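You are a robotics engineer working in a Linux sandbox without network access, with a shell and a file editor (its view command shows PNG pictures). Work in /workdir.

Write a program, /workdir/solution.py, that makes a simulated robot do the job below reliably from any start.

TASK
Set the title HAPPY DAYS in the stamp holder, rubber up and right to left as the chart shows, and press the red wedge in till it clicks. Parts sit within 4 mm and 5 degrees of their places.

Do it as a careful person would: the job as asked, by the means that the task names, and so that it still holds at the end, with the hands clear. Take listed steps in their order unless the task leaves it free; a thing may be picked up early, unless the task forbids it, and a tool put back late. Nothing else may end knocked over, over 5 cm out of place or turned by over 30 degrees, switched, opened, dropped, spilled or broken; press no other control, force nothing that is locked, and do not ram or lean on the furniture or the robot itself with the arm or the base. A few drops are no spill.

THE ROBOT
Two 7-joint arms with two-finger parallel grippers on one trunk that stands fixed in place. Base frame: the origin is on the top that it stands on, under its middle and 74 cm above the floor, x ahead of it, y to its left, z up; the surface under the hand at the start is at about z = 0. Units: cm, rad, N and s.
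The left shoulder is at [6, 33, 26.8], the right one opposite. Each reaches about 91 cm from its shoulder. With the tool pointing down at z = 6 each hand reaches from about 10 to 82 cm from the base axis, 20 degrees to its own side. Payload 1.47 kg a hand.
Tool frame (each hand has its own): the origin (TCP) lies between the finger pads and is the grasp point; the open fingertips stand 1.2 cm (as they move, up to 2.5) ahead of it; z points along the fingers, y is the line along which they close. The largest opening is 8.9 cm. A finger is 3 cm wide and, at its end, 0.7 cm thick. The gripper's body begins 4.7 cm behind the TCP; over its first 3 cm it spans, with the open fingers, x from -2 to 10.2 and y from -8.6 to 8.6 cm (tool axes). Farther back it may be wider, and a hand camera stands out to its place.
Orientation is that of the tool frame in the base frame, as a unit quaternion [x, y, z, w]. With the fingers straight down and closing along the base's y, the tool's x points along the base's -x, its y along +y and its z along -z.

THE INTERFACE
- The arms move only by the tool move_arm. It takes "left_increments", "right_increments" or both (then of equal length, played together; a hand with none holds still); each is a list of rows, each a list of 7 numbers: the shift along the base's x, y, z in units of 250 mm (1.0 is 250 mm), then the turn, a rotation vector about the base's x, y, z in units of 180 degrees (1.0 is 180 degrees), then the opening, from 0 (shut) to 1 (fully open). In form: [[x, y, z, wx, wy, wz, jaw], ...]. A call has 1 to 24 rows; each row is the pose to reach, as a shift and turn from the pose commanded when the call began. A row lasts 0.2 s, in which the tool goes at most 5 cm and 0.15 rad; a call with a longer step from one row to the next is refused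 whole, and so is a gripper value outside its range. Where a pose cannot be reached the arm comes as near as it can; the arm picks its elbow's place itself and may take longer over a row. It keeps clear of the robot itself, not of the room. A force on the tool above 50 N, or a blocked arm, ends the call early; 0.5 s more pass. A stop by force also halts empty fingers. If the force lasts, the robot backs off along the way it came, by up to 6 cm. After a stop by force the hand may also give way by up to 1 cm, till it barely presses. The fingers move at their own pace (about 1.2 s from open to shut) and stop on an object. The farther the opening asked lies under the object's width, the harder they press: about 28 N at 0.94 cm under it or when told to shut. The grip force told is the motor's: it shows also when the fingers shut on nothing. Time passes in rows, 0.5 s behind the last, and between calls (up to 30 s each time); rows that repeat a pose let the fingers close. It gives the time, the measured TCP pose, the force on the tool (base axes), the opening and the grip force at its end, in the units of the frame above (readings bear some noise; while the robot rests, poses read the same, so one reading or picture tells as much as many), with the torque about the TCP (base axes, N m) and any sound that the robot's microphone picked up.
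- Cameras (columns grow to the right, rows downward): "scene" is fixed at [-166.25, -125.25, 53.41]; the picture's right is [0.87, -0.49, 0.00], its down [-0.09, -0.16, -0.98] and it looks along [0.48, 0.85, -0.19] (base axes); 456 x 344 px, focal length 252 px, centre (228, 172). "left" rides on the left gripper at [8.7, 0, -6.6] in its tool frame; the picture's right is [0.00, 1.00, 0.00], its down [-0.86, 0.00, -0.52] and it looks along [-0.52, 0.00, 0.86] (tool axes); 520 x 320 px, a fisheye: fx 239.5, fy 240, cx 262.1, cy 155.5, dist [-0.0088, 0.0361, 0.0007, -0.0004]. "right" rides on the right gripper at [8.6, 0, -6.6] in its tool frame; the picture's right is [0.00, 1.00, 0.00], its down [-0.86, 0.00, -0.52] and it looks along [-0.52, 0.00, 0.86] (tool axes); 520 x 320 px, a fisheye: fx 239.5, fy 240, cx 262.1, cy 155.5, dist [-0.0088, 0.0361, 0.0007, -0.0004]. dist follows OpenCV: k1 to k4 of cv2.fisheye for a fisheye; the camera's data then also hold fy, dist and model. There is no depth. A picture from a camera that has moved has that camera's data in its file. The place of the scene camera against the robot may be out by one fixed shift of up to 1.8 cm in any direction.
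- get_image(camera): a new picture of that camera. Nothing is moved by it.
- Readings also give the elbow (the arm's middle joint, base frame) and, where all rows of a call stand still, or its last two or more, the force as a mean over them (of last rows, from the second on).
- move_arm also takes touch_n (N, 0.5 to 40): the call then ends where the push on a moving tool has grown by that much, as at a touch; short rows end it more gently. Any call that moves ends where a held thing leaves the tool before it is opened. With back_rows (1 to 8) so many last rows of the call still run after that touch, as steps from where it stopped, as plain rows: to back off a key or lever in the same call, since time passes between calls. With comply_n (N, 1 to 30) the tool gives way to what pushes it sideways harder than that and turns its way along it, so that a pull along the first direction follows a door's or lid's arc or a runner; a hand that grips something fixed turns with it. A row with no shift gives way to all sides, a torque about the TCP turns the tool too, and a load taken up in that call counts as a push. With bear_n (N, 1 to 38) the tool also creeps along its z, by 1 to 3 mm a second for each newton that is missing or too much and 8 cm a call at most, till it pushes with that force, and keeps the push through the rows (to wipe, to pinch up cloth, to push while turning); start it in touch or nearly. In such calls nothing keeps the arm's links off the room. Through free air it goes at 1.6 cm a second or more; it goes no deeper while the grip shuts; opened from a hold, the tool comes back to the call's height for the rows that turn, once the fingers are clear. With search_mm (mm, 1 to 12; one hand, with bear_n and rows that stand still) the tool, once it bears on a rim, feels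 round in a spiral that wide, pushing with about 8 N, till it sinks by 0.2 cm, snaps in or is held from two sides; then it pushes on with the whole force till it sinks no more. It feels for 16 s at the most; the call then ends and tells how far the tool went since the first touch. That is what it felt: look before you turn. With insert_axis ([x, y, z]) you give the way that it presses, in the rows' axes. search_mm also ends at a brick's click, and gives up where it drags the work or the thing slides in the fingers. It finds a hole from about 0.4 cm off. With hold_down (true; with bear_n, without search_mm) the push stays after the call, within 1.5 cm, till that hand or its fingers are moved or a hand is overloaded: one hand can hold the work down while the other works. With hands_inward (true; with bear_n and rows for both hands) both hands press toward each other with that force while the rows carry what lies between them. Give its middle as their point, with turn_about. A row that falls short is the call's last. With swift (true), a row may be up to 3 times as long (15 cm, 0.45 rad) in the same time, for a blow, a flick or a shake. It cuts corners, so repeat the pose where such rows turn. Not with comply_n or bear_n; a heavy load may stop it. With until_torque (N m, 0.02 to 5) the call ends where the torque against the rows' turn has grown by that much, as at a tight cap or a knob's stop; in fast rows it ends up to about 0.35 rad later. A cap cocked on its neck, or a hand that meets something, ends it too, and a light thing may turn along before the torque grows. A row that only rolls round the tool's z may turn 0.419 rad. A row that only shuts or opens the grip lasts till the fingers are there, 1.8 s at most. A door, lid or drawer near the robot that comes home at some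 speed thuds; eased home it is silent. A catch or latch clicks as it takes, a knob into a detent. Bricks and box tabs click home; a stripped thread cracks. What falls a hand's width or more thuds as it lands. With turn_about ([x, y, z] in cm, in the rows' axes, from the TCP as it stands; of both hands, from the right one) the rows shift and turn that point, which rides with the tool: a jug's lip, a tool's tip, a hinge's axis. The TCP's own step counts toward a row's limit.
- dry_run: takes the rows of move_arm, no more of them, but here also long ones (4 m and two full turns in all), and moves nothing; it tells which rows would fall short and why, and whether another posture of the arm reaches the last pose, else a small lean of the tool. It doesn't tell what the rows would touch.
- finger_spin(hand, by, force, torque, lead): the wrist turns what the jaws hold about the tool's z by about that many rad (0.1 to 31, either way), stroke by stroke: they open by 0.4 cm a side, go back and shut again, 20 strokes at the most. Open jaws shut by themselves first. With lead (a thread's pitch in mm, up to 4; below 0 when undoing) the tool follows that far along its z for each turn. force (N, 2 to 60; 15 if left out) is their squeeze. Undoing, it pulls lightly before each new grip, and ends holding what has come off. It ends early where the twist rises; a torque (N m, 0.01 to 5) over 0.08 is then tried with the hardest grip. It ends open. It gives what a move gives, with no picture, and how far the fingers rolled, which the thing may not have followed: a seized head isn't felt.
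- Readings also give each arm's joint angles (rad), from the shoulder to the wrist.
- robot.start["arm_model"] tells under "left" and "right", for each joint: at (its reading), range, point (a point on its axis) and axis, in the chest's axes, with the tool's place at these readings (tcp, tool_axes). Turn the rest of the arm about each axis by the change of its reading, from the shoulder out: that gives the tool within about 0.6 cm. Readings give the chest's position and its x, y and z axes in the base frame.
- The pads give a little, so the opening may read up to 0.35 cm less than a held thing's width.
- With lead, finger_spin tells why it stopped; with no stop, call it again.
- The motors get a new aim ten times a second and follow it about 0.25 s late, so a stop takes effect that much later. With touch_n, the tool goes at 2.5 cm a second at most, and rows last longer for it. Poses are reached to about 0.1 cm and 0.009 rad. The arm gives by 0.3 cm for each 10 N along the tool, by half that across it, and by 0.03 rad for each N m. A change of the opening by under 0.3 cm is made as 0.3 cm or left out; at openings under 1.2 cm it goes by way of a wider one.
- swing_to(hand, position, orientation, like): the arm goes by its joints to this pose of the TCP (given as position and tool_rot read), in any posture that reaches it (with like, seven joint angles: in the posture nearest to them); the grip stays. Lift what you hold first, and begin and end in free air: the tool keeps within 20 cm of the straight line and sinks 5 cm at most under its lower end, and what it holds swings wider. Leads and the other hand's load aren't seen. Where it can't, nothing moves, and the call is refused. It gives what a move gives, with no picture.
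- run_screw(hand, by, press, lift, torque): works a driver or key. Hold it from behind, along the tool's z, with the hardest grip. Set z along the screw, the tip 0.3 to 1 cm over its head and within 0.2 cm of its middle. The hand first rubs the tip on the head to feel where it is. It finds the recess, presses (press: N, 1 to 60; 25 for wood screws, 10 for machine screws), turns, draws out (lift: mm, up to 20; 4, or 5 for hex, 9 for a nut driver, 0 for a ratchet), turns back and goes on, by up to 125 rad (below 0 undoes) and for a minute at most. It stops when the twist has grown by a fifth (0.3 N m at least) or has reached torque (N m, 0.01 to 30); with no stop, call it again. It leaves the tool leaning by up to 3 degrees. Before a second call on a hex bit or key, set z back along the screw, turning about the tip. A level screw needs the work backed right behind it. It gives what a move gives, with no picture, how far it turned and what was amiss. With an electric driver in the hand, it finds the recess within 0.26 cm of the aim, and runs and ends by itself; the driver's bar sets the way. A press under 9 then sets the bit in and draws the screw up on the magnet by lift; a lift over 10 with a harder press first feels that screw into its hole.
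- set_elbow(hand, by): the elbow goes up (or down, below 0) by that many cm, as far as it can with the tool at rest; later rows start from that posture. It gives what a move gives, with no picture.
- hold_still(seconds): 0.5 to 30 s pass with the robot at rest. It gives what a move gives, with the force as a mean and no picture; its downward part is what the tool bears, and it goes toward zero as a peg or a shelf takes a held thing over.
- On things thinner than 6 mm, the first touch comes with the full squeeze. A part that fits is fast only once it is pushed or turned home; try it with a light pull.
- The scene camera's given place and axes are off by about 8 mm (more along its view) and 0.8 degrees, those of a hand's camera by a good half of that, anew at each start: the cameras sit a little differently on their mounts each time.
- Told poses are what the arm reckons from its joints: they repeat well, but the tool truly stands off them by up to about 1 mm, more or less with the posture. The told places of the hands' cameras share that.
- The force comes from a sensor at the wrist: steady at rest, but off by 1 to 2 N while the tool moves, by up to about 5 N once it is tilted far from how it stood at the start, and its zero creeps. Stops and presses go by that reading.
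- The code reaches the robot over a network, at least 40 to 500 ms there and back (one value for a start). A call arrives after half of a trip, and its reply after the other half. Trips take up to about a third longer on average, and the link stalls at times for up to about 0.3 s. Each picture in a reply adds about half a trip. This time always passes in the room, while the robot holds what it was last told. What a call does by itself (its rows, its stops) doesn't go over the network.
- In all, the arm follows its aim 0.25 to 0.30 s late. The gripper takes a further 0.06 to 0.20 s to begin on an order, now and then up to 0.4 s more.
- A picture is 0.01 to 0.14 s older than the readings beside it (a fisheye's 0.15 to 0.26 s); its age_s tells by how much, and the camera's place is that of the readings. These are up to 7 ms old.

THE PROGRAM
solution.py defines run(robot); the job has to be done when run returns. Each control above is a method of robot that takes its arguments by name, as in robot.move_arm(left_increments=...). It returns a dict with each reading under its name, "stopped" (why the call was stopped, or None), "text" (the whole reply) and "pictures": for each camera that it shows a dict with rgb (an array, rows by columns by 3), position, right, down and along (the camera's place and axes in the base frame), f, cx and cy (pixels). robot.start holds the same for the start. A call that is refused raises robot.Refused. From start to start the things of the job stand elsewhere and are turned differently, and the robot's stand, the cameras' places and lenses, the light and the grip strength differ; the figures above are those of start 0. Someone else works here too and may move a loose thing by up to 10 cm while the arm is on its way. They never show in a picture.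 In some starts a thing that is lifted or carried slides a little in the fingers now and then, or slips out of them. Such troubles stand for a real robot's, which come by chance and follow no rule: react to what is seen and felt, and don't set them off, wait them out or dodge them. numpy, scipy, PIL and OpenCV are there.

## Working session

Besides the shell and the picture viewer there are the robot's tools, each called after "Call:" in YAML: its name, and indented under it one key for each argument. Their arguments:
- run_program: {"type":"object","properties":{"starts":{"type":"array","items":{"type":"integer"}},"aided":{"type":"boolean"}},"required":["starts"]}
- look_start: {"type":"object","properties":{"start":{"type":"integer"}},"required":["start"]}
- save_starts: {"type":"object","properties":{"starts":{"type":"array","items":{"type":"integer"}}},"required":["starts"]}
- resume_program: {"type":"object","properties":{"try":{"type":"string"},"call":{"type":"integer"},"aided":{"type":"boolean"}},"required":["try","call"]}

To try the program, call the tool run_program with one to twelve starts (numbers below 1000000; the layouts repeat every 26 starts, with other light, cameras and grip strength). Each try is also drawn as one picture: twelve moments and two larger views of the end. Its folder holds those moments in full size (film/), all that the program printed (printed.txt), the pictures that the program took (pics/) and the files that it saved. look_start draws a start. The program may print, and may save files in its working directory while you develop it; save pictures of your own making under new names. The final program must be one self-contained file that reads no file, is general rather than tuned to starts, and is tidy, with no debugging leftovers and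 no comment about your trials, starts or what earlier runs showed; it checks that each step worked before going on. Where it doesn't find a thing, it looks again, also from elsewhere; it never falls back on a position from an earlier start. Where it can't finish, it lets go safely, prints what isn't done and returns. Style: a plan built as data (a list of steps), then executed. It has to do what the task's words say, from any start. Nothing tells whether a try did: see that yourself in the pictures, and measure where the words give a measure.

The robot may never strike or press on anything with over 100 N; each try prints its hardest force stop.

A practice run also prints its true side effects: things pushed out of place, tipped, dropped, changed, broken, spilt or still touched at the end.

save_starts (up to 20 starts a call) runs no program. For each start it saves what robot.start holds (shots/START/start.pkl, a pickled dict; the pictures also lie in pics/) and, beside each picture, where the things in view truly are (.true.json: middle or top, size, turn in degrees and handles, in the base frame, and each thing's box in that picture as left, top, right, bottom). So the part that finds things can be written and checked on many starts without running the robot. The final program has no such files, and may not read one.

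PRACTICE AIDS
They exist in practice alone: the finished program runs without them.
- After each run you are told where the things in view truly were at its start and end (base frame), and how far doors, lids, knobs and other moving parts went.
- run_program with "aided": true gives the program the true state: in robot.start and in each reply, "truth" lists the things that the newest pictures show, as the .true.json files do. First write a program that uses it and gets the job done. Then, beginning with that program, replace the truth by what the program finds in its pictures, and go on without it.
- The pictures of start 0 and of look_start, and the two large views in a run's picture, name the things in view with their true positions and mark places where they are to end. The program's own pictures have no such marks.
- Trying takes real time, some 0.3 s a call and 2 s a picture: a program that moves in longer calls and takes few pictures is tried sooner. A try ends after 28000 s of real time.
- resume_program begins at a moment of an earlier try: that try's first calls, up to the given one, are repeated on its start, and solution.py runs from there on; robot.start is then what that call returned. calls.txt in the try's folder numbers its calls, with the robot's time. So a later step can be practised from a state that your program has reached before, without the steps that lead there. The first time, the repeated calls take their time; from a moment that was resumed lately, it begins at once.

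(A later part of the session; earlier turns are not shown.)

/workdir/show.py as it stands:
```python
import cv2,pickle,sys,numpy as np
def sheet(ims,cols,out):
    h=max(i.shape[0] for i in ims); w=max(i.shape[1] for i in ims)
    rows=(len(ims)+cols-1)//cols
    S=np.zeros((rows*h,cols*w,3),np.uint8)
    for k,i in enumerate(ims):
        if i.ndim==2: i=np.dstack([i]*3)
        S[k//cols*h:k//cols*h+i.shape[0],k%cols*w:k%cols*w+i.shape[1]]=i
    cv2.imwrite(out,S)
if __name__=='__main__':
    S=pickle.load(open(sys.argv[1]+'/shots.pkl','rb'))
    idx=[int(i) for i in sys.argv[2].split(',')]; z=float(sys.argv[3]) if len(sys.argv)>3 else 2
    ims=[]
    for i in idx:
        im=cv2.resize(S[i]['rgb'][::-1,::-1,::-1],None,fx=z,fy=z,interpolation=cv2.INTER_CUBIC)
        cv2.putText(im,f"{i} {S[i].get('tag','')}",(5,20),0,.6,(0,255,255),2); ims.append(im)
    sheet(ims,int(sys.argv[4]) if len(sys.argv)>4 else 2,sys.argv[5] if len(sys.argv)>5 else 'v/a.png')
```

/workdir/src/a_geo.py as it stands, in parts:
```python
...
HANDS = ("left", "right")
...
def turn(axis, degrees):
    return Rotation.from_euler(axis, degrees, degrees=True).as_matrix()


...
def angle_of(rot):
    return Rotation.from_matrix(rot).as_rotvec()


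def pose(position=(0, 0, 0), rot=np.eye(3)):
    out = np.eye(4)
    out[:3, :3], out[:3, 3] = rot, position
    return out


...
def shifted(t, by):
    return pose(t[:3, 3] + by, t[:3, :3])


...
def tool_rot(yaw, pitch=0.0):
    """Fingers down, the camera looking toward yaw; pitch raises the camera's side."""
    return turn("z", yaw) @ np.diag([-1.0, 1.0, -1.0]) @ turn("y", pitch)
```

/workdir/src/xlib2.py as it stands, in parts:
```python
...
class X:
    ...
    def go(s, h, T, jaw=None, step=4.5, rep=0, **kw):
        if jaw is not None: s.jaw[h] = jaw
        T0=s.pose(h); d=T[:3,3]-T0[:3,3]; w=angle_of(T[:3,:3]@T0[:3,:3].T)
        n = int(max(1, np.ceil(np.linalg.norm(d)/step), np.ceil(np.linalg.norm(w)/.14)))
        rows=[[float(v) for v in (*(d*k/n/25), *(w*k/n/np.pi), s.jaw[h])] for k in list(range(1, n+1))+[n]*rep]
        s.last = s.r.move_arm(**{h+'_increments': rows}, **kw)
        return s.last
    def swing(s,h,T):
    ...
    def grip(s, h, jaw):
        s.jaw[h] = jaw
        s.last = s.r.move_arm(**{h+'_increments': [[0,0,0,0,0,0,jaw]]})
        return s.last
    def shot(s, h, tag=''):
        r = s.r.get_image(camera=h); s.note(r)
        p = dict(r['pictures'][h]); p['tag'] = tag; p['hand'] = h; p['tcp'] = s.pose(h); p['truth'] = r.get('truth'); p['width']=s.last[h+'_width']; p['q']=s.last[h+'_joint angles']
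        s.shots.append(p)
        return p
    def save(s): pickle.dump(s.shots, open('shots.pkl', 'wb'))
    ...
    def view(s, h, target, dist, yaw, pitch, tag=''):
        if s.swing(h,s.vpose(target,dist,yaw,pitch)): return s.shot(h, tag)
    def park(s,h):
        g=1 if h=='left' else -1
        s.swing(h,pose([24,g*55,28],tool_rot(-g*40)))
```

Call:
run_program:
  starts: [21,17]
  aided: true

```text
start 21: the program ran to its end; ended at 107 s after 54 calls; force stops 0; side effects: none; picture: runs/005_start21/film.png
truly, at the start (base frame, cm): letter h stamp middle [32.5, 14.5, 3.0], turned -86.0 degrees; letter a stamp middle [25.2, -15.1, 3.0], turned 153.0 degrees; letter p stamp middle [16.6, 10.7, 1.2], turned 113.0 degrees; letter p stamp middle [32.5, -28.5, 3.0], turned -83.0 degrees; letter y stamp middle [23.6, -33.2, 3.0], turned -19.0 degrees; star stamp middle [39.5, 12.0, 3.0], turned -86.0 degrees; letter d stamp middle [32.5, -23.0, 3.0], turned -96.0 degrees; letter a stamp middle [16.7, 14.3, 0.9], turned -20.0 degrees; letter y stamp middle [32.5, 20.0, 3.0], turned -83.0 degrees; letter s stamp middle [21.0, -27.6, 3.0], turned 39.0 degrees; red wedge middle [34.3, 28.0, 3.0], turned 18.0 degrees; wedge stand middle [40.0, 19.5, 2.3], turned -90.0 degrees; stamp chart middle [48.5, -7.0, 7.8], turned -90.0 degrees; letter b stamp middle [32.5, 9.0, 3.0], turned -86.0 degrees; letter r stamp middle [39.5, -26.0, 3.0], turned -96.0 degrees; letter v stamp middle [25.5, 20.0, 3.0], turned -90.0 degrees
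truly, at the end (base frame, cm): letter h stamp middle [32.5, 14.5, 3.0], turned -86.0 degrees; letter a stamp middle [25.2, -15.1, 3.0], turned 153.0 degrees; letter p stamp middle [16.6, 10.7, 1.2], turned 113.0 degrees; letter p stamp middle [32.5, -28.5, 3.0], turned -83.0 degrees; letter y stamp middle [23.6, -33.2, 3.0], turned -19.0 degrees; star stamp middle [39.5, 12.0, 3.0], turned -86.0 degrees; letter d stamp middle [32.5, -23.0, 3.0], turned -96.0 degrees; letter a stamp middle [16.7, 14.3, 0.9], turned -20.0 degrees; letter y stamp middle [32.5, 20.0, 3.0], turned -83.0 degrees; letter s stamp middle [21.0, -27.6, 3.0], turned 39.0 degrees; red wedge middle [34.3, 28.0, 3.0], turned 18.0 degrees; red twine middle [26.2, 41.2, 0.5]; letter o stamp middle [32.5, -34.0, 3.0], turned -83.0 degrees; yellow t-shirt middle [19.0, -83.6, 2.8], its own corners (two of the hem, then the upper outer ends) [[12.7, -81.8, 0.2], [15.6, -90.5, 0.2], [18.6, -93.2, 0.1], [14.6, -75.4, 0.1]], the middle of its top edge [29.0, -85.7, 0.2], 20% lying open; letter r stamp middle [39.5, -26.0, 3.0], turned -96.0 degrees; letter v stamp middle [25.5, 20.0, 3.0], turned -90.0 degrees
[-0.01  0.01  0.01] [ 0.1  0.1 -0.2] t 6.5 None [ 0.8 -0.5  0.   2.6 -0.1  1.1  2.4]
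swing right [ 26.7 -18.   20.1] dq 0.02 err [0.   0.   0.04] [-0.1 -0.  -0. ] t 2.8 None [ 0.7 -0.9  0.   2.9 -0.1  1.1  0.8]
swing right [ 27.3 -16.2  18.9] dq 0.01 err [ 0.01 -0.03  0.  ] [-0.   0.1  0. ] t 3.1 None [ 0.6 -0.7  0.   2.8  0.1  1.1 -1.2]
swing right [18.4  7.8 13.3] dq 0.12 err [-0.1   0.02 -0.01] [-0.2 -0.  -0. ] t 4.8 None [ 1.3 -0.   0.   2.4  0.1  0.8  2.2]
swing right [19.5 12.5 13.3] dq 0.07 err [-0.   -0.05  0.03] [-0.1  0.1  0.1] t 2.7 None [1.3 0.2 0.  2.1 0.  0.9 0.7]
swing right [14.8 13.6 13.3] dq 0.06 err [ 0.03  0.07 -0.01] [ 0.1 -0.1 -0. ] t 2.6 None [ 1.4  0.2  0.   2.1 -0.   0.9 -0.7]
swing right [13.7  8.9 13.3] dq 0.16 err [ 0.   -0.06  0.05] [-0.1  0.1  0.1] t 2.7 None [ 1.4 -0.   0.   2.4 -0.1  0.8 -2.2]
swing right [18.5 11.5 13. ] dq 0.01 err [0.03 0.01 0.01] [ 0.   0.2 -0.1] t 5.8 None [1.3 0.1 0.  2.3 0.1 0.8 2.3]
swing right [19.5 16.1 13. ] dq 0.09 err [-0.03 -0.03 -0.03] [-0.1  0.1  0.1] t 2.8 None [1.3 0.3 0.  2.  0.  0.9 0.7]
refused right [14.9 17.1 13. ] [ 1.4  0.3  0.   2.  -0.   0.9 -0.7] it found no way there; nothing moved
refused right [14.9 17.1 13. ] [ 1.1  0.3  0.4  2.  -0.2  0.9 -0.6] it found no way there; nothing moved
refused right [14.9 17.1 13. ] [ 1.7  0.3 -0.4  2.   0.1  0.9 -0.8] it found no way there; nothing moved
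refused right [14.9 17.1 13. ] [ 0.8  0.3  0.7  2.  -0.3  1.  -0.5] it found no way there; nothing moved
refused right [14.9 17.1 13. ] [ 2.1  0.3 -0.7  2.   0.2  0.9 -0.9] it found no way there; nothing moved
no posture right [14.9 17.1 13. ]
swing right [13.9 12.5 13. ] dq 0.16 err [-0.05  0.02  0.02] [-0.1 -0.1 -0.1] t 4.8 None [ 1.4  0.1  0.   2.3 -0.1  0.8 -2.3]
swing right [ 24. -55.  28.] dq 0.01 err [ 0.03 -0.02  0.05] [ 0.1 -0.2 -0.1] t 5.1 None [-0.9 -0.7  0.   2.5 -0.   1.3  1.6]
swing left [31.5 26.1 15.1] dq 0.02 err [-0.03 -0.02 -0.02] [ 0.2 -0.   0.2] t 5.0 None [ 0.3 -0.7  0.   2.9 -0.1  0.9 -2.2]
swing left [36.2 25.2 15.1] dq 0.0 err [ 0.01 -0.01  0.03] [ 0.2  0.1 -0.1] t 2.7 None [ 0.3 -0.4  0.   2.7 -0.   0.9 -0.7]
swing left [37.1 29.9 15.1] dq 0.03 err [ 0.   -0.03 -0.03] [ 0.1  0.  -0.1] t 2.5 None [ 0.1 -0.4  0.   2.7  0.   0.9  0.7]
swing left [32.4 30.8 15.1] dq 0.03 err [0.04 0.03 0.02] [ 0.1 -0.2 -0.2] t 2.6 None [ 0.1 -0.7  0.   2.9  0.1  0.9  2.2]
swing left [24. 55. 28.] dq 0.0 err [ 0.03 -0.01  0.03] [-0.1 -0.2  0.1] t 1.8 None [-0.9 -0.7  0.   2.5  0.   1.3  1.6]

start 17: the program ran to its end; ended at 90 s after 33 calls; force stops 0; side effects: none; picture: runs/005_start17/film.png
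truly, at the start (base frame, cm): letter h stamp middle [27.5, 19.5, 3.0], turned -86.0 degrees; letter a stamp middle [12.6, -11.0, 1.6], turned -137.0 degrees; letter p stamp middle [18.8, 4.6, 3.0], turned 168.0 degrees; letter p stamp middle [27.5, -23.5, 3.0], turned -83.0 degrees; letter y stamp middle [20.3, -32.2, 3.0], turned -118.0 degrees; star stamp middle [33.2, 9.3, 3.0], turned -55.0 degrees; letter d stamp middle [29.7, -16.2, 3.0], turned 60.0 degrees; letter a stamp middle [13.0, 16.7, 1.6], turned 105.0 degrees; letter y stamp middle [28.7, 25.2, 3.0], turned 90.0 degrees; letter s stamp middle [15.8, -22.9, 3.0], turned -5.0 degrees; red wedge middle [33.7, 19.8, 2.0], turned 108.0 degrees; stamp chart middle [43.5, -2.0, 7.8], turned -90.0 degrees; wedge stand middle [35.0, 24.5, 2.3], turned -90.0 degrees; letter r stamp middle [34.5, -21.0, 3.0], turned -96.0 degrees; letter b stamp middle [27.5, 14.0, 3.0], turned -86.0 degrees; letter v stamp middle [20.5, 25.0, 3.0], turned -90.0 degrees
truly, at the end (base frame, cm): letter h stamp middle [27.5, 19.5, 3.0], turned -86.0 degrees; letter a stamp middle [12.6, -11.0, 1.6], turned -137.0 degrees; letter p stamp middle [18.8, 4.6, 3.0], turned 168.0 degrees; letter p stamp middle [27.5, -23.5, 3.0], turned -83.0 degrees; letter y stamp middle [20.3, -32.2, 3.0], turned -118.0 degrees; star stamp middle [33.2, 9.3, 3.0], turned -55.0 degrees; letter d stamp middle [29.7, -16.2, 3.0], turned 60.0 degrees; letter a stamp middle [13.0, 16.7, 1.6], turned 105.0 degrees; letter y stamp middle [28.7, 25.2, 3.0], turned 90.0 degrees; letter s stamp middle [15.8, -22.9, 3.0], turned -5.0 degrees; red wedge middle [33.7, 19.8, 2.0], turned 108.0 degrees; red twine middle [21.2, 46.2, 0.5]; yellow t-shirt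 middle [14.0, -78.6, 2.8], its own corners (two of the hem, then the upper outer ends) [[7.7, -76.8, 0.2], [10.6, -85.5, 0.2], [13.6, -88.2, 0.1], [9.6, -70.4, 0.1]], the middle of its top edge [24.0, -80.7, 0.2], 20% lying open; letter o stamp middle [27.5, -29.0, 3.0], turned -83.0 degrees; letter v stamp middle [20.5, 25.0, 3.0], turned -90.0 degrees; wedge stand middle [35.0, 24.5, 2.3], turned -90.0 degrees
swing right [ 24. -55.  28.] dq 0.0 err [-0.01  0.03  0.01] [0.1 0.  0.2] t 5.7 None [-0.9 -0.7  0.   2.5 -0.   1.3  1.6]
swing left [31.5 22.9 22.2] dq 0.01 err [-0.02  0.02  0.02] [-0.1  0.  -0.2] t 7.1 None [ 0.1 -0.3  0.4  2.3  0.   1.5  2.9]
swing left [29.8  4.  22.2] dq 0.12 err [ 0.01 -0.01  0.03] [-0.1 -0.   0.1] t 7.8 None [ 0.7 -0.   0.   2.1  0.3  1.4 -2.5]
swing left [28.  11.8 18.9] dq 0.05 err [ 0.04 -0.06 -0.  ] [-0.   0.   0.2] t 7.2 None [ 0.8 -0.5  0.   2.6 -0.1  1.1  2.4]
swing left [26.7 18.  20.1] dq 0.02 err [ 0.01 -0.02 -0.03] [ 0.2 -0.1  0.1] t 3.5 None [ 0.7 -0.9  0.   2.9 -0.1  1.1  0.8]
swing left [27.3 16.2 18.9] dq 0.0 err [-0.    0.01  0.05] [ 0. -0. -0.] t 3.9 None [ 0.6 -0.7  0.   2.8  0.1  1.1 -1.2]
swing left [24. 55. 28.] dq 0.01 err [ 0.07 -0.01  0.03] [ 0.3  0.  -0.1] t 4.8 None [-0.9 -0.7  0.   2.5  0.   1.3  1.6]
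swing right [ 31.5 -22.9  22.2] dq 0.02 err [-0.04  0.08 -0.03] [ 0.1 -0.   0.1] t 2.8 None [ 0.1 -0.3  0.4  2.3  0.   1.5  2.9]
swing right [29.8 -4.  22.2] dq 0.13 err [-0.02  0.04  0.03] [ 0.2 -0.   0. ] t 7.7 None [ 0.7 -0.   0.   2.1  0.3  1.4 -2.5]
swing right [ 28.  -11.8  18.9] dq 0.06 err [-0.01  0.    0.05] [-0.3  0.1  0.3] t 7.2 None [ 0.8 -0.5  0.   2.6 -0.1  1.1  2.4]
swing right [ 26.7 -18.   20.1] dq 0.03 err [-0.01  0.   -0.02] [-0.2  0.1 -0.2] t 3.5 None [ 0.7 -0.9  0.   2.9 -0.1  1.1  0.8]
swing right [ 27.3 -16.2  18.9] dq 0.01 err [ 0.03 -0.01 -0.01] [-0.1 -0.3  0. ] t 4.0 None [ 0.6 -0.7  0.   2.8  0.1  1.1 -1.2]
swing right [ 24. -55.  28.] dq 0.01 err [ 0.05 -0.05  0.06] [-0.  -0.3 -0.1] t 4.6 None [-0.9 -0.7  0.   2.5 -0.   1.3  1.6]
swing left [30.5 18.7 14.1] dq 0.02 err [ 0.05 -0.01 -0.04] [ 0.1 -0.2 -0. ] t 5.3 None [ 0.6 -0.6  0.   2.8 -0.1  0.8 -2.2]
swing left [34.8 16.6 14.1] dq 0.01 err [ 0.02 -0.03  0.01] [-0.  -0.2 -0.1] t 3.5 None [ 0.5 -0.3  0.   2.6 -0.   0.9 -0.7]
swing left [36.9 20.9 14.1] dq 0.06 err [ 0.06 -0.03 -0.02] [-0.  -0.3  0.2] t 3.1 None [ 0.4 -0.3  0.   2.6  0.   0.9  0.7]
swing left [32.6 23.  14.1] dq 0.02 err [ 0.05 -0.01  0.05] [-0.  -0.2 -0.1] t 3.5 None [ 0.3 -0.6  0.   2.8  0.1  0.8  2.2]
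swing left [24. 55. 28.] dq 0.0 err [ 0.04 -0.05 -0.01] [ 0.   0.1 -0.1] t 2.4 None [-0.9 -0.7  0.   2.5  0.   1.3  1.6]
```

```bash
cd /workdir; ls runs
```

```text
002_start1
004_start0
005_start17
005_start21
```

```bash
cd /workdir; python3 show.py runs/005_start21 1,2,10,11,12,13,17,18 1.7 2;  python3 show.py runs/005_start17 10,11,12,13 1.7 2 v/b.png
```

```text
(no output)
```

View /workdir/v/a.png

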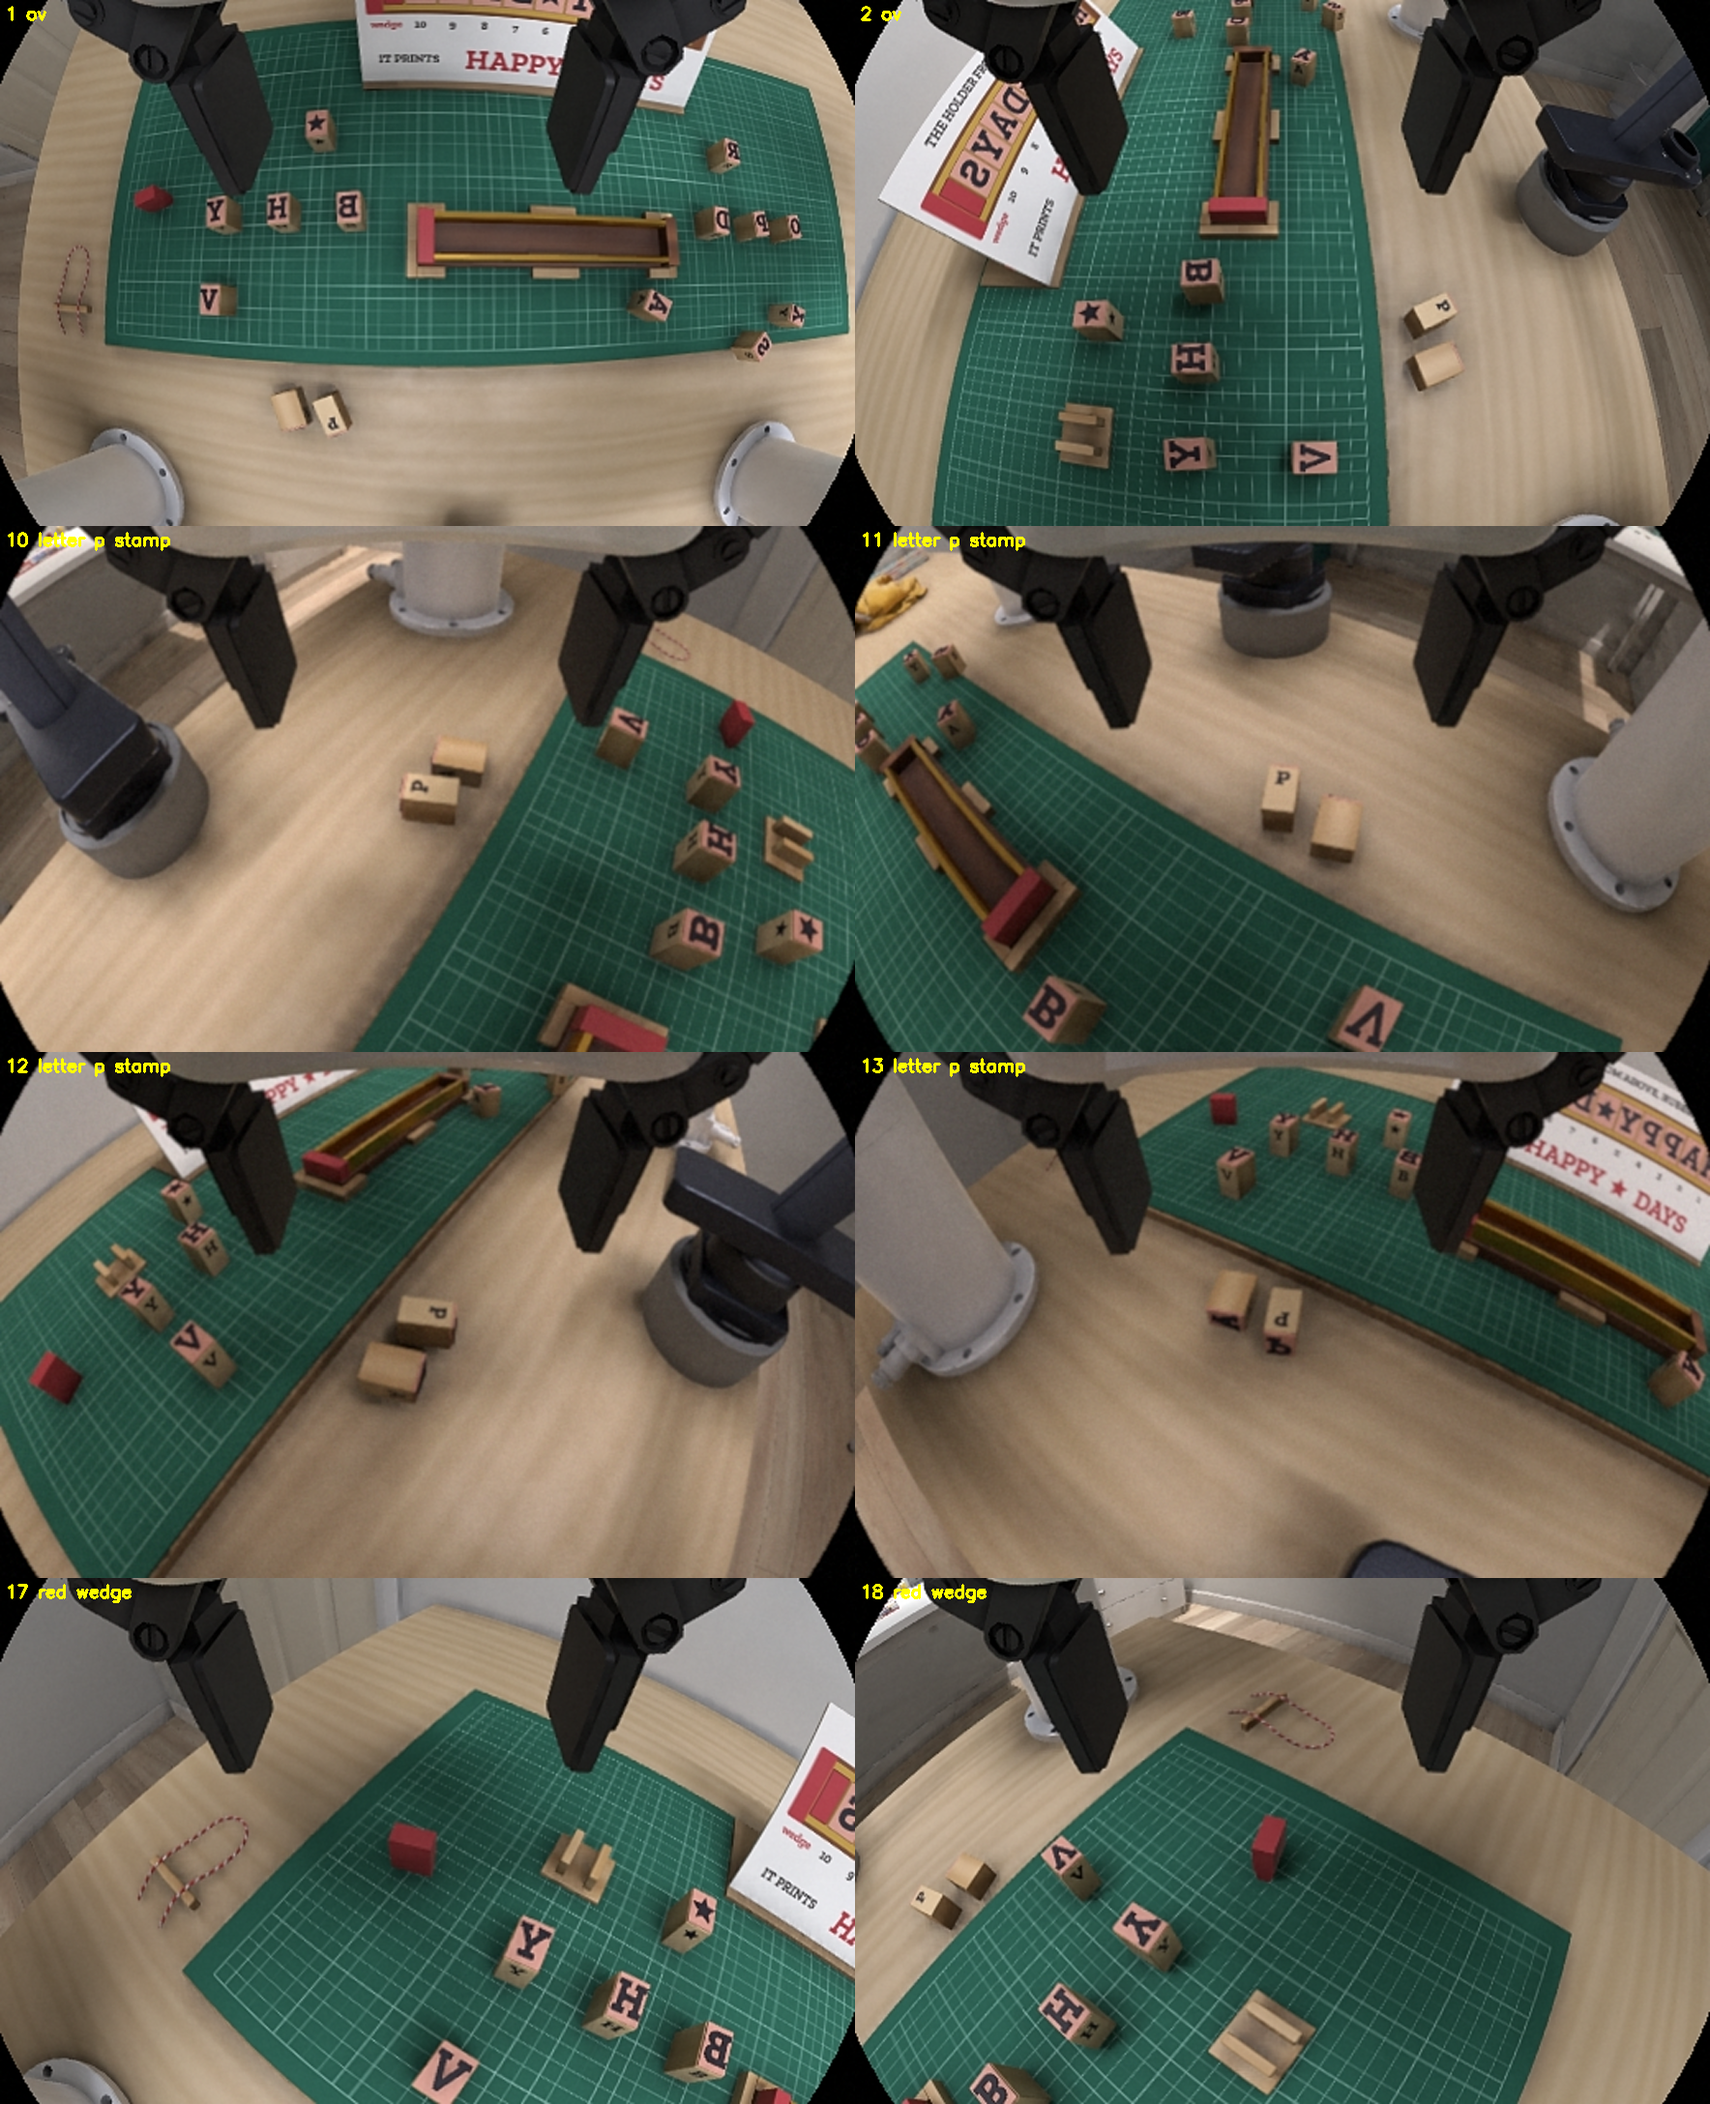

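View /workdir/v/b.png

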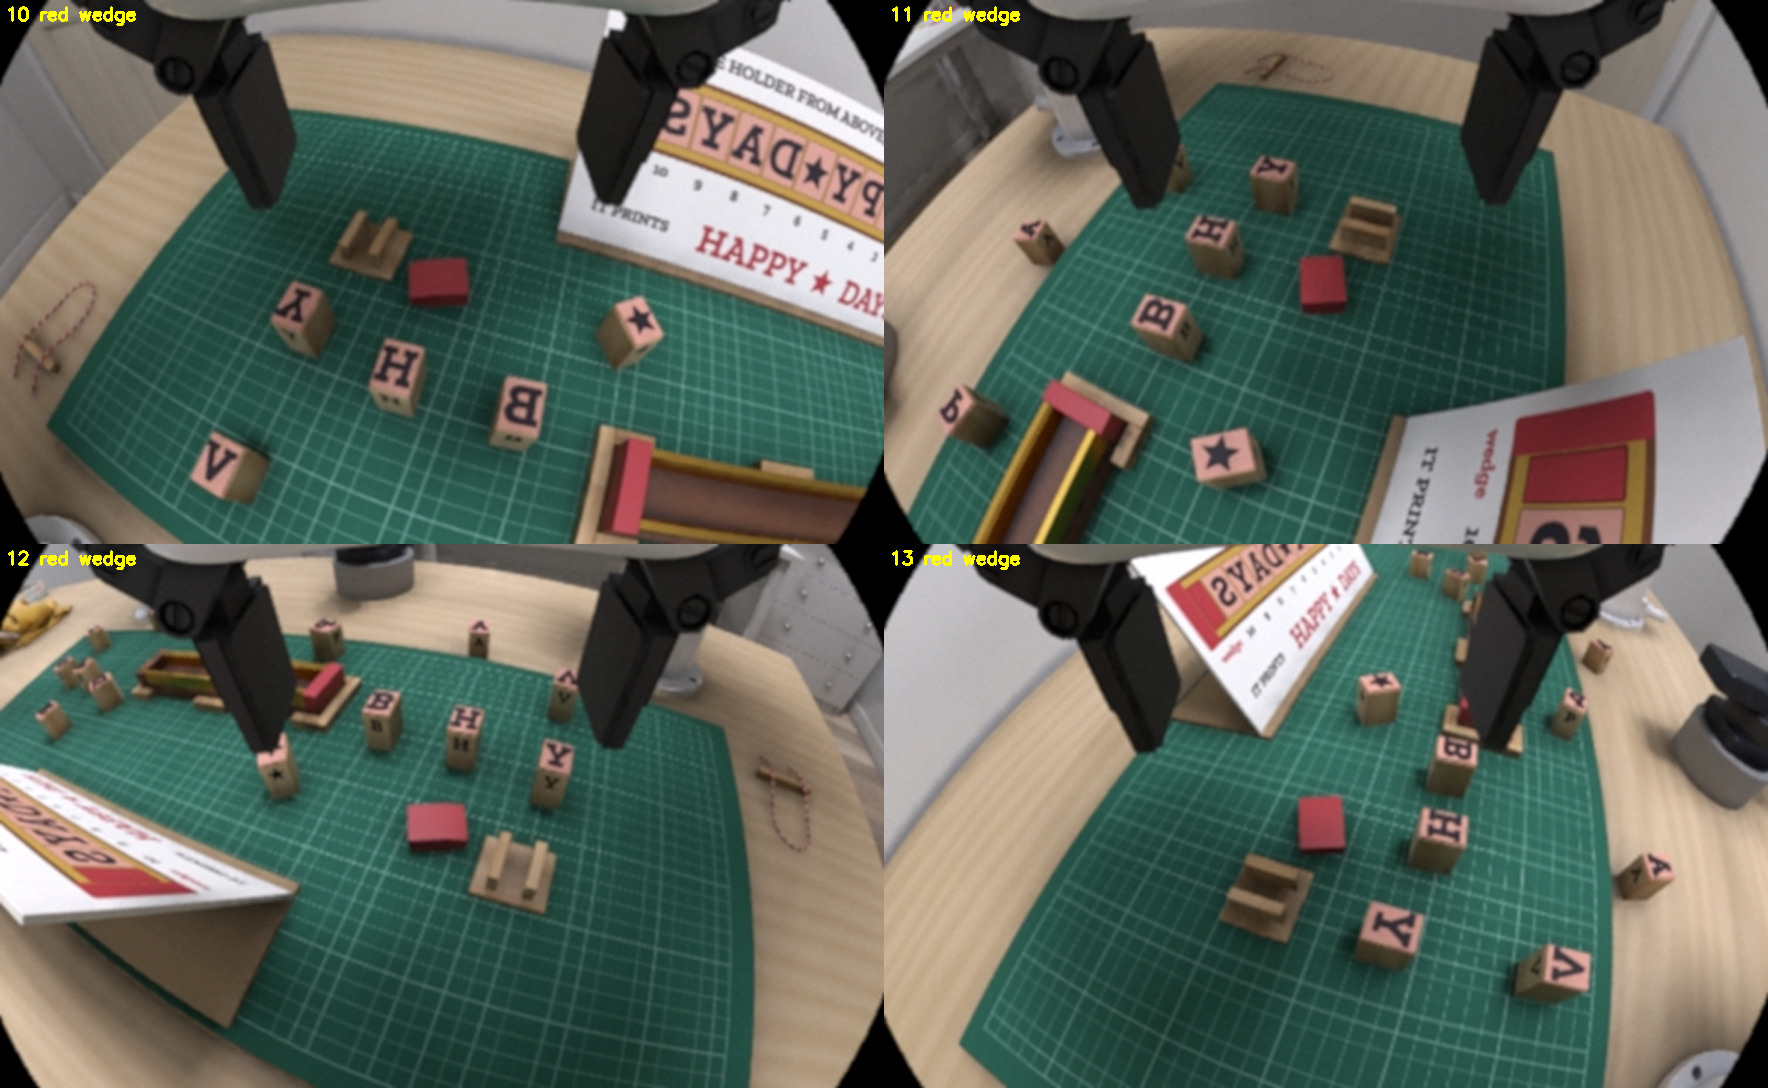

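```bash
cd /workdir; cat >> src/xlib2.py <<'E'
_log=open('log.txt','w')
def print(*a):
    _log.write(' '.join(str(x) for x in a)+'\n'); _log.flush()
def brief(r,h): return (r[h+'_position'],r[h+'_contact_force'],r[h+'_width'],r[h+'_grasp_force'],r['stopped'],{k:v for k,v in r.items() if not k.startswith(('left','right','chest','text','time','truth','pictures','stopped'))})
E
cat src/a_geo.py src/b_kin.py src/xlib2.py - > solution.py <<'E'
def run(robot):
    x = X(robot)
    try: body(x,robot)
    finally: x.save()
def body(x,robot):
    x.park('right')
    for h,g in (('left',1),('right',-1)):
        x.view(h,[30,g*24,2],30,-g*35,25,'ov')
        x.view(h,[28,g*4,2],30,0,25,'ov')
        x.view(h,[28,g*8,2],27,-g*90,5,'ov')
        x.view(h,[24,g*18,2],28,180,10,'ov')
        x.view(h,[28,g*20,2],27,g*80,5,'ov')
        if h=='left': x.park(h)
    h='right'
    T=list(x.T.values())
    done=set()
    for t in sorted(T,key=lambda t:t['centre'][1]):
        if t['name'].endswith(' stamp') and t['name'] not in done:
            c=np.array(t['centre'])+[0,0,1.7]
            if np.hypot(*(c-x.arm[h].shoulder)[:2])<24: continue
            if x.view(h,c,15.5,-40 if c[1]<-20 else 0,25,t['name']): done.add(t['name'])
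    x.go(h,shifted(x.pose(h),[0,0,8]))
    for w in (0,.27,.5,1):
        x.grip(h,w); x.shot(h,'w')
    cur='right'
    names=['letter %s stamp'%c if c!='*' else 'star stamp' for c in 'happy*days']+['red wedge']
    end=-12-10.95+1.2
    for k,n in enumerate(names):
        t=[t for t in T if t['name']==n][0]; T.remove(t)
        c=np.array(t['centre']); top=t['foot_top_z'][1]; W=t['size'][0]
        h=min(HANDS,key=lambda h:abs(np.hypot(*(c-x.arm[h].shoulder)[:2])-49))
        if h!=cur: x.park(cur); cur=h
        off=1.5-W/2+0.2
        side=180 if k%2 else 0
        def G(p,yaw,z): return pose([*(np.array(p[:2])-off*turn('z',yaw)[:2,0]),z],tool_rot(yaw+side))
        x.grip(h,(3.6)/8.9)
        if not x.swing(h,G(c,t['yaw'],14)):
            side=180-side
            if not x.swing(h,G(c,t['yaw'],14)): return
        x.go(h,G(c,t['yaw'],top+5)); x.shot(h,'hover '+n)
        print('down',brief(x.go(h,G(c,t['yaw'],top+2.5-1.0),touch_n=5),h))
        print('grip',brief(x.grip(h,0),h)); x.shot(h,'grip '+n)
        x.go(h,G(c,t['yaw'],13))
        gap=.4 if k<10 else 0.05
        p=[30.5,end+W/2+gap]
        x.swing(h,G(p,-90,13))
        x.go(h,G(p,-90,4.5+3.3+1.5+(1 if k==10 else 0))); x.shot(h,'over '+n)
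        print('insert',brief(x.go(h,G(p,-90,6.0),step=.25,touch_n=5),h))
        if k<10:
            x.go(h,shifted(x.pose(h),[0,0,.1]))
            print('slide',brief(x.go(h,shifted(x.pose(h),[0,-1.0,0]),step=.08,touch_n=3),h))
            end=x.pose(h)[1,3]-off+W/2
        x.shot(h,'in '+n)
        print('open',brief(x.grip(h,3.8/8.9),h))
        x.go(h,shifted(x.pose(h),[0,0,6])); x.shot(h,'after '+n)
    x.grip(h,0)
    P=lambda z: pose([30.5,end+1.0,z],tool_rot(0))
    x.swing(h,P(13)); x.go(h,P(10)); x.shot(h,'press')
    print('touch',brief(x.go(h,P(7),step=.2,touch_n=3),h))
    for f in (8,14,20,26,32):
        print('press',f,brief(x.go(h,P(x.pose(h)[2,3]-1),step=.07,touch_n=f),h))
        x.go(h,shifted(x.pose(h),[0,0,1])); 
    x.go(h,P(14)); x.grip(h,1)
    x.view(h,[30.5,-3,4],15,0,0,'end'); x.view(h,[30.5,-3,4],19,0,-25,'end'); x.view(h,[30.5,-12,4],20,0,25,'end')
E
```

```text
(no output)
```

Call:
run_program:
  starts: [0]
  aided: true

```text
start 0: the program ran to its end; ended at 113 s after 80 calls; force stops 0; side effects: none; picture: runs/006_start0/film.png
truly, at the start (base frame, cm): letter h stamp middle [32.5, 9.5, 3.0], turned -86.0 degrees; letter a stamp middle [20.8, -24.0, 3.0], turned 82.0 degrees; letter p stamp middle [21.4, -3.2, 3.0], turned -83.0 degrees; letter p stamp middle [32.5, -33.5, 3.0], turned -83.0 degrees; letter y stamp middle [22.1, -43.2, 3.0], turned 146.0 degrees; star stamp middle [36.5, -1.6, 3.0], turned 5.0 degrees; letter d stamp middle [33.1, -26.8, 3.0], turned -110.0 degrees; letter a stamp middle [28.8, 9.1, 3.0], turned 171.0 degrees; letter y stamp middle [33.4, 17.2, 3.0], turned -172.0 degrees; letter s stamp middle [17.8, -37.2, 1.6], turned -110.0 degrees; red wedge middle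 [40.0, 14.5, 3.4], turned -90.0 degrees; wedge stand middle [40.0, 14.5, 2.3], turned -90.0 degrees; letter b stamp middle [32.5, 4.0, 3.0], turned -86.0 degrees; stamp chart middle [48.5, -12.0, 7.8], turned -90.0 degrees; green project board middle [37.0, -12.0, 1.2], turned -90.0 degrees; letter v stamp middle [25.5, 15.0, 3.0], turned -90.0 degrees
truly, at the end (base frame, cm): letter h stamp middle [30.5, -20.9, 4.2], turned -90.0 degrees; letter a stamp middle [20.8, -24.0, 3.0], turned 82.0 degrees; letter p stamp middle [21.4, -3.2, 3.0], turned -83.0 degrees; letter p stamp middle [32.5, -33.5, 3.0], turned -83.0 degrees; letter y stamp middle [22.1, -43.2, 3.0], turned 146.0 degrees; star stamp middle [36.5, -1.6, 3.0], turned 5.0 degrees; letter d stamp middle [33.1, -26.8, 3.0], turned -110.0 degrees; letter a stamp middle [30.8, 15.6, 3.0], turned 139.0 degrees; letter y stamp middle [33.4, 17.2, 3.0], turned -172.0 degrees; letter s stamp middle [17.8, -37.2, 1.6], turned -110.0 degrees; red wedge middle [40.0, 14.5, 3.4], turned -90.0 degrees; letter o stamp middle [32.5, -39.0, 3.0], turned -83.0 degrees; red twine middle [26.2, 36.2, 0.5]; yellow t-shirt middle [19.0, -88.6, 2.8], its own corners (two of the hem, then the upper outer ends) [[12.7, -86.8, 0.2], [15.6, -95.5, 0.2], [18.6, -98.2, 0.1], [14.6, -80.4, 0.1]], the middle of its top edge [29.0, -90.7, 0.2], 20% lying open
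```

```bash
cd /workdir; grep -v ^swing runs/006*/log.txt | cut -c1-260
```

```text
down ([32.47, 10.3, 6.16], [0.4, -0.1, 0.1], 3.56, 0.0, None, {})
grip ([32.48, 10.31, 6.19], [0.5, 0.0, 0.5], 2.39, 28.0, None, {})
insert ([30.55, -19.62, 7.39], [0.1, 0.1, 1.0], 2.39, 27.5, "stopped in row 10 (right hand): the force on the tool changed by as much as was asked; the commanded pose now lies on the row's line, as far along as the tool got", {})
slide ([30.5, -20.11, 7.47], [0.2, 1.4, 0.1], 2.39, 27.8, "stopped in row 10 (right hand): the force on the tool changed by as much as was asked; the commanded pose now lies on the row's line, as far along as the tool got", {})
open ([30.5, -20.11, 7.47], [0.6, -0.1, 0.2], 3.79, 0.0, None, {})
refused left [ 20.7 -24.8  14. ] [ 1.3  0.5  0.   1.6 -0.   1.   2.8] it found no way there; nothing moved
refused left [ 20.7 -24.8  14. ] [ 1.   0.5  0.4  1.6 -0.2  1.   2.9] it found no way there; nothing moved
refused left [ 20.7 -24.8  14. ] [ 1.6  0.5 -0.4  1.6  0.2  1.   2.6] it found no way there; nothing moved
refused left [ 20.7 -24.8  14. ] [ 1.9  0.6 -0.7  1.6  0.4  1.1  2.5] it found no way there; nothing moved
no posture left [ 20.7 -24.8  14. ]
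refused left [ 20.7 -24.8  14. ] [ 1.3  0.5  0.   1.6 -0.   1.  -0.4] it found no way there; nothing moved
refused left [ 20.7 -24.8  14. ] [ 1.   0.5  0.4  1.6 -0.2  1.  -0.3] it found no way there; nothing moved
refused left [ 20.7 -24.8  14. ] [ 1.6  0.5 -0.4  1.6  0.2  1.  -0.5] it found no way there; nothing moved
refused left [ 20.7 -24.8  14. ] [ 0.8  0.6  0.7  1.6 -0.4  1.1 -0.1] it found no way there; nothing moved
refused left [ 20.7 -24.8  14. ] [ 1.9  0.6 -0.7  1.6  0.4  1.1 -0.7] it found no way there; nothing moved
no posture left [ 20.7 -24.8  14. ]
```

```bash
cd /workdir; cat >> src/xlib2.py <<'E'
def dry(x,h,Ts):
    T0=x.pose(h)
    rows=[[float(v) for v in (*((T[:3,3]-T0[:3,3])/25), *(angle_of(T[:3,:3]@T0[:3,:3].T)/np.pi), x.jaw[h])] for T in Ts]
    return x.r.dry_run(**{h+'_increments':rows})
E
cat src/a_geo.py src/b_kin.py src/xlib2.py - > solution.py <<'E'
import time
def run(robot):
    x = X(robot)
    x.park('right'); x.grip('left',.4); x.grip('right',.4)
    x.swing('left',pose([26,-10,12],tool_rot(82)))
    for az,r,z in ((-50,28,28),(-90,35,25),(-130,35,25),(-10,35,35)):
        x.swing('right',pose([6+r*np.cos(np.radians(az)),-33+r*np.sin(np.radians(az)),z],tool_rot(az+90)))
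        t=time.time()
        r=dry(x,'left',[pose([6+d*.87,-33+d*.5,6],tool_rot(82)) for d in range(26,9,-2)])
        print(az,time.time()-t,r['text'], list(r))
    x.park('left'); x.park('right')
    x.swing('right',pose([32,-30,12],tool_rot(90)))
    r=dry(x,'right',[pose([6+d,-31,6],tool_rot(90)) for d in range(26,9,-2)]); print(r['text'])
    for d in (20,17,15,13,11):
      for yaw in (90,180):
        T=pose([6+d,-33,9],tool_rot(yaw))
        r=dry(x,'right',[T]); print(d,yaw,r['text'])
    print({k:v for k,v in r.items() if k not in('text','truth')})
E
```

```text
(no output)
```

Call:
run_program:
  starts: [1]

```text
start 1: the program ran to its end; ended at 28 s after 26 calls; force stops 0; side effects: none; picture: runs/007_start1/film.png
truly, at the start (base frame, cm): letter h stamp middle [33.8, 24.5, 3.0], turned 134.0 degrees; letter a stamp middle [24.8, -10.2, 3.0], turned 8.0 degrees; letter p stamp middle [15.8, 22.2, 1.6], turned 116.0 degrees; letter p stamp middle [32.5, -18.5, 3.0], turned -83.0 degrees; letter y stamp middle [28.6, -30.1, 3.0], turned 141.0 degrees; star stamp middle [41.5, 24.0, 3.0], turned 77.0 degrees; letter d stamp middle [36.3, -11.9, 3.0], turned 58.0 degrees; letter a stamp middle [27.3, 24.8, 3.0], turned -18.0 degrees; letter y stamp middle [35.0, 33.3, 3.0], turned -69.0 degrees; letter s stamp middle [18.4, -16.8, 1.6], turned 161.0 degrees; red wedge middle [45.1, 27.2, 3.0], turned -94.0 degrees; wedge stand middle [40.0, 29.5, 2.3], turned -90.0 degrees; letter b stamp middle [32.5, 19.0, 3.0], turned -86.0 degrees; stamp chart middle [48.5, 3.0, 7.8], turned -90.0 degrees; letter v stamp middle [25.5, 30.0, 3.0], turned -90.0 degrees; green project board middle [37.0, 3.0, 1.2], turned -90.0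 degrees
truly, at the end (base frame, cm): letter h stamp middle [33.8, 24.5, 3.0], turned 134.0 degrees; letter a stamp middle [24.8, -10.2, 3.0], turned 8.0 degrees; letter p stamp middle [15.8, 22.2, 1.6], turned 116.0 degrees; letter p stamp middle [32.5, -18.5, 3.0], turned -83.0 degrees; letter y stamp middle [28.6, -30.1, 3.0], turned 141.0 degrees; star stamp middle [41.5, 24.0, 3.0], turned 77.0 degrees; letter d stamp middle [36.3, -11.9, 3.0], turned 58.0 degrees; letter a stamp middle [27.3, 24.8, 3.0], turned -18.0 degrees; letter y stamp middle [35.0, 33.3, 3.0], turned -69.0 degrees; letter s stamp middle [18.4, -16.8, 1.6], turned 161.0 degrees; red wedge middle [45.1, 27.2, 3.0], turned -94.0 degrees; letter o stamp middle [32.5, -24.0, 3.0], turned -83.0 degrees; letter r stamp middle [39.5, -16.0, 3.0], turned -96.0 degrees; red twine middle [26.2, 51.2, 0.5]; stamp holder middle [30.5, 3.0, 2.7], turned -90.0 degrees; green project board middle [37.0, 3.0, 1.2], turned -90.0 degrees
```

```bash
cd /workdir; cat runs/007*/log.txt | cut -c1-1500
```

```text
swing right [ 24. -55.  28.] dq 0.02 err [ 0.01 -0.    0.03] [0.1 0.1 0. ] t 5.3 None [-0.9 -0.7  0.   2.5 -0.   1.3  1.6]
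swing left [ 26. -10.  12.] dq 0.01 err [ 0.04 -0.03  0.03] [ 0.   0.  -0.1] t 2.9 None [ 1.1  0.2  0.   2.2  0.   0.8 -0.6]
swing right [ 24.  -54.4  28. ] dq 0.0 err [ 0.01 -0.    0.03] [ 0.1  0.1 -0.1] t 0.9 None [-0.9 -0.7  0.   2.5 -0.   1.3  1.6]
-50 0.8523828983306885 left hand would fall short: row 6, 7, 8, 9 (row 6: the arm would meet the other arm; short by 1.5 cm and 0.0 rad; no clear posture reaches the last pose from here) ['stopped', 'text', 'left hand would fall short', 'pictures']
swing right [  6. -68.  25.] dq 0.04 err [-0.08 -0.01 -0.01] [ 0.1  0.1 -0.1] t 2.4 None [-1.6 -0.4  0.   2.4 -0.   1.2  1.6]
-90 0.8405556678771973 left hand would fall short: row 6, 7, 8, 9 (row 6: the arm would meet the other arm; short by 1.6 cm and 0.0 rad; no clear posture reaches the last pose from here) ['stopped', 'text', 'left hand would fall short', 'pictures']
swing right [-16.5 -59.8  25. ] dq 0.05 err [0.02 0.07 0.03] [-0.1 -0.1  0.2] t 1.7 None [-2.3 -0.4  0.   2.4 -0.   1.2  1.6]
-130 1.270193099975586 left hand would fall short: row 7, 8, 9 (row 7: the arm would meet the other arm; short by 2.0 cm and 0.0 rad; no clear posture reaches the last pose from here) ['stopped', 'text', 'left hand would fall short', 'pictures']
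swing right [ 40.5 -39.1  35. ] dq 0.01 err [-0.06 -0.07 -0.01] [-0.1 -0.1  0.1] t 3.3 None [-0.2 -0.4  0.   2.1 -0.   1.5  1.6]
-10 0.7777431011199951 left hand would fall short: row 8, 9 (row 8: the arm would meet the other arm; short by 1.8 cm and 0.0 rad; no clear posture reaches the last pose from here) ['stopped', 'text', 'left hand would fall short', 'pictures']
swing left [24. 55. 28.] dq 0.0 err [ 0.   -0.01 -0.01] [-0.1 -0.1  0.1] t 3.3 None [-0.9 -0.7  0.   2.5 -0.   1.3  1.6]
swing right [ 24. -55.  28.] dq 0.0 err [-0.03  0.02  0.05] [ 0.2 -0.2  0. ] t 1.7 None [-0.9 -0.7  0.   2.5 -0.   1.3  1.6]
swing right [ 32. -30.  12.] dq 0.03 err [-0.07 -0.04  0.04] [0.  0.2 0.2] t 2.1 None [ 0.1 -0.6  0.   2.9 -0.   0.8  1.7]
right hand would fall short: row 7, 8, 9 (row 7: joint 2, 4 at its end (1 is at the shoulder); short by 2.2 cm and 0.0 rad; no clear posture reaches the last pose from here)
20 90 every row is in reach
20 180 every row is in reach
17 90 every row is in reach
17 180 every row is in reach
15 90 every row is in reach
15 180 every row is in reach
13 90 right hand would fall short: row 1 (row 1: joint 2, 4 at its end (1 is at the shoulder); short by 1.5 cm and 0.0 rad; no clear posture reaches the last pose from here; it does with the tool turned by [0.0, 0.262, 0.0] rad about the base axes)
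13 180 right hand would fall short: row 1 (row 1: joint 2, 4 at its end (1 is at the shoulder); short by 1.4 cm and 0.14 rad; another posture of the arm reaches the last pose)
11 90 right hand would fall short: row 1 (row 1: joint 2, 4 at its end (1 is at the shoulder); short by 3.4 cm and 0.0 rad; no clear posture reaches the last pose from here)
11 180 right hand would fall short: row 1 (row 1: joint 2, 4 at its end (1 is at the shoulder); short by 3.3 cm and 0.314 rad; no clear posture reaches the last pose from here; it does with the tool turned by [-0.192, 0.192, 0.0] rad about the base axes)
{'stopped': None, 'right hand would fall short': 'row 1 (row 1: joint 2, 4 at its end (1 is at the shoulder); short by 3.3 cm and 0.314 rad; no clear posture reaches the last pose from here; it does with the tool turned by [-0.192, 0.192, 0.0] rad about the base axes)', 'pictures': {}}
```

```bash
cd /workdir; cat src/a_geo.py src/b_kin.py src/xlib2.py - > solution.py <<'E'
import time,re
def pol(x,h,az,r,z): return x.arm[h].shoulder*[1,1,0]+turn('z',az)@[r,0,z]
def limit(x,h,base,az,rel,pitch,z,r0=25):
    R=tool_rot(az+rel,pitch)
    if not x.swing(h,pose(pol(x,base,az,r0,16),R)): return
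    ds=list(np.arange(r0-3,7.9,-2.))
    t=dry(x,h,[pose(pol(x,base,az,d,z),R) for d in ds])['text']
    m=re.search(r'\(row (\d+): (.*?); short by ([\d.]+) cm and ([\d.]+)',t)
    print('LIM',h,base,az,rel,pitch,(round(ds[int(m[1])-1]+float(m[3]),1),m[4],m[2][:30]) if m else t)
def run(robot):
    x = X(robot)
    x.park('right'); x.park('left'); x.grip('left',.4); x.grip('right',.4)
    x.swing('right',pose(pol(x,'right',-165,42,25),tool_rot(-165+90)))
    for rel in (0,45,90,135,180,-90): limit(x,'left','right',20,rel,0,4)
    for rel,p in ((0,-20),(180,30),(180,50),(135,30)): limit(x,'left','right',20,rel,p,4)
    for az,rel in ((-20,180),(-20,135),(60,180),(60,90)): limit(x,'left','right',az,rel,0,4)
    for rel,p in ((90,0),(180,0),(180,20),(180,40),(135,30),(30,-20)): limit(x,'left','left',-20,rel,p,4)
    x.swing('left',pose(pol(x,'left',60,34,28),tool_rot(60-90)))
    x.park('right')
    for rel in (0,45,90,135,180): limit(x,'right','left',-20,rel,0,4)
    x.swing('left',pose(pol(x,'left',165,42,25),tool_rot(165-90)))
    for rel in (90,180): limit(x,'right','left',-20,rel,0,4)
E
```

```text
(no output)
```

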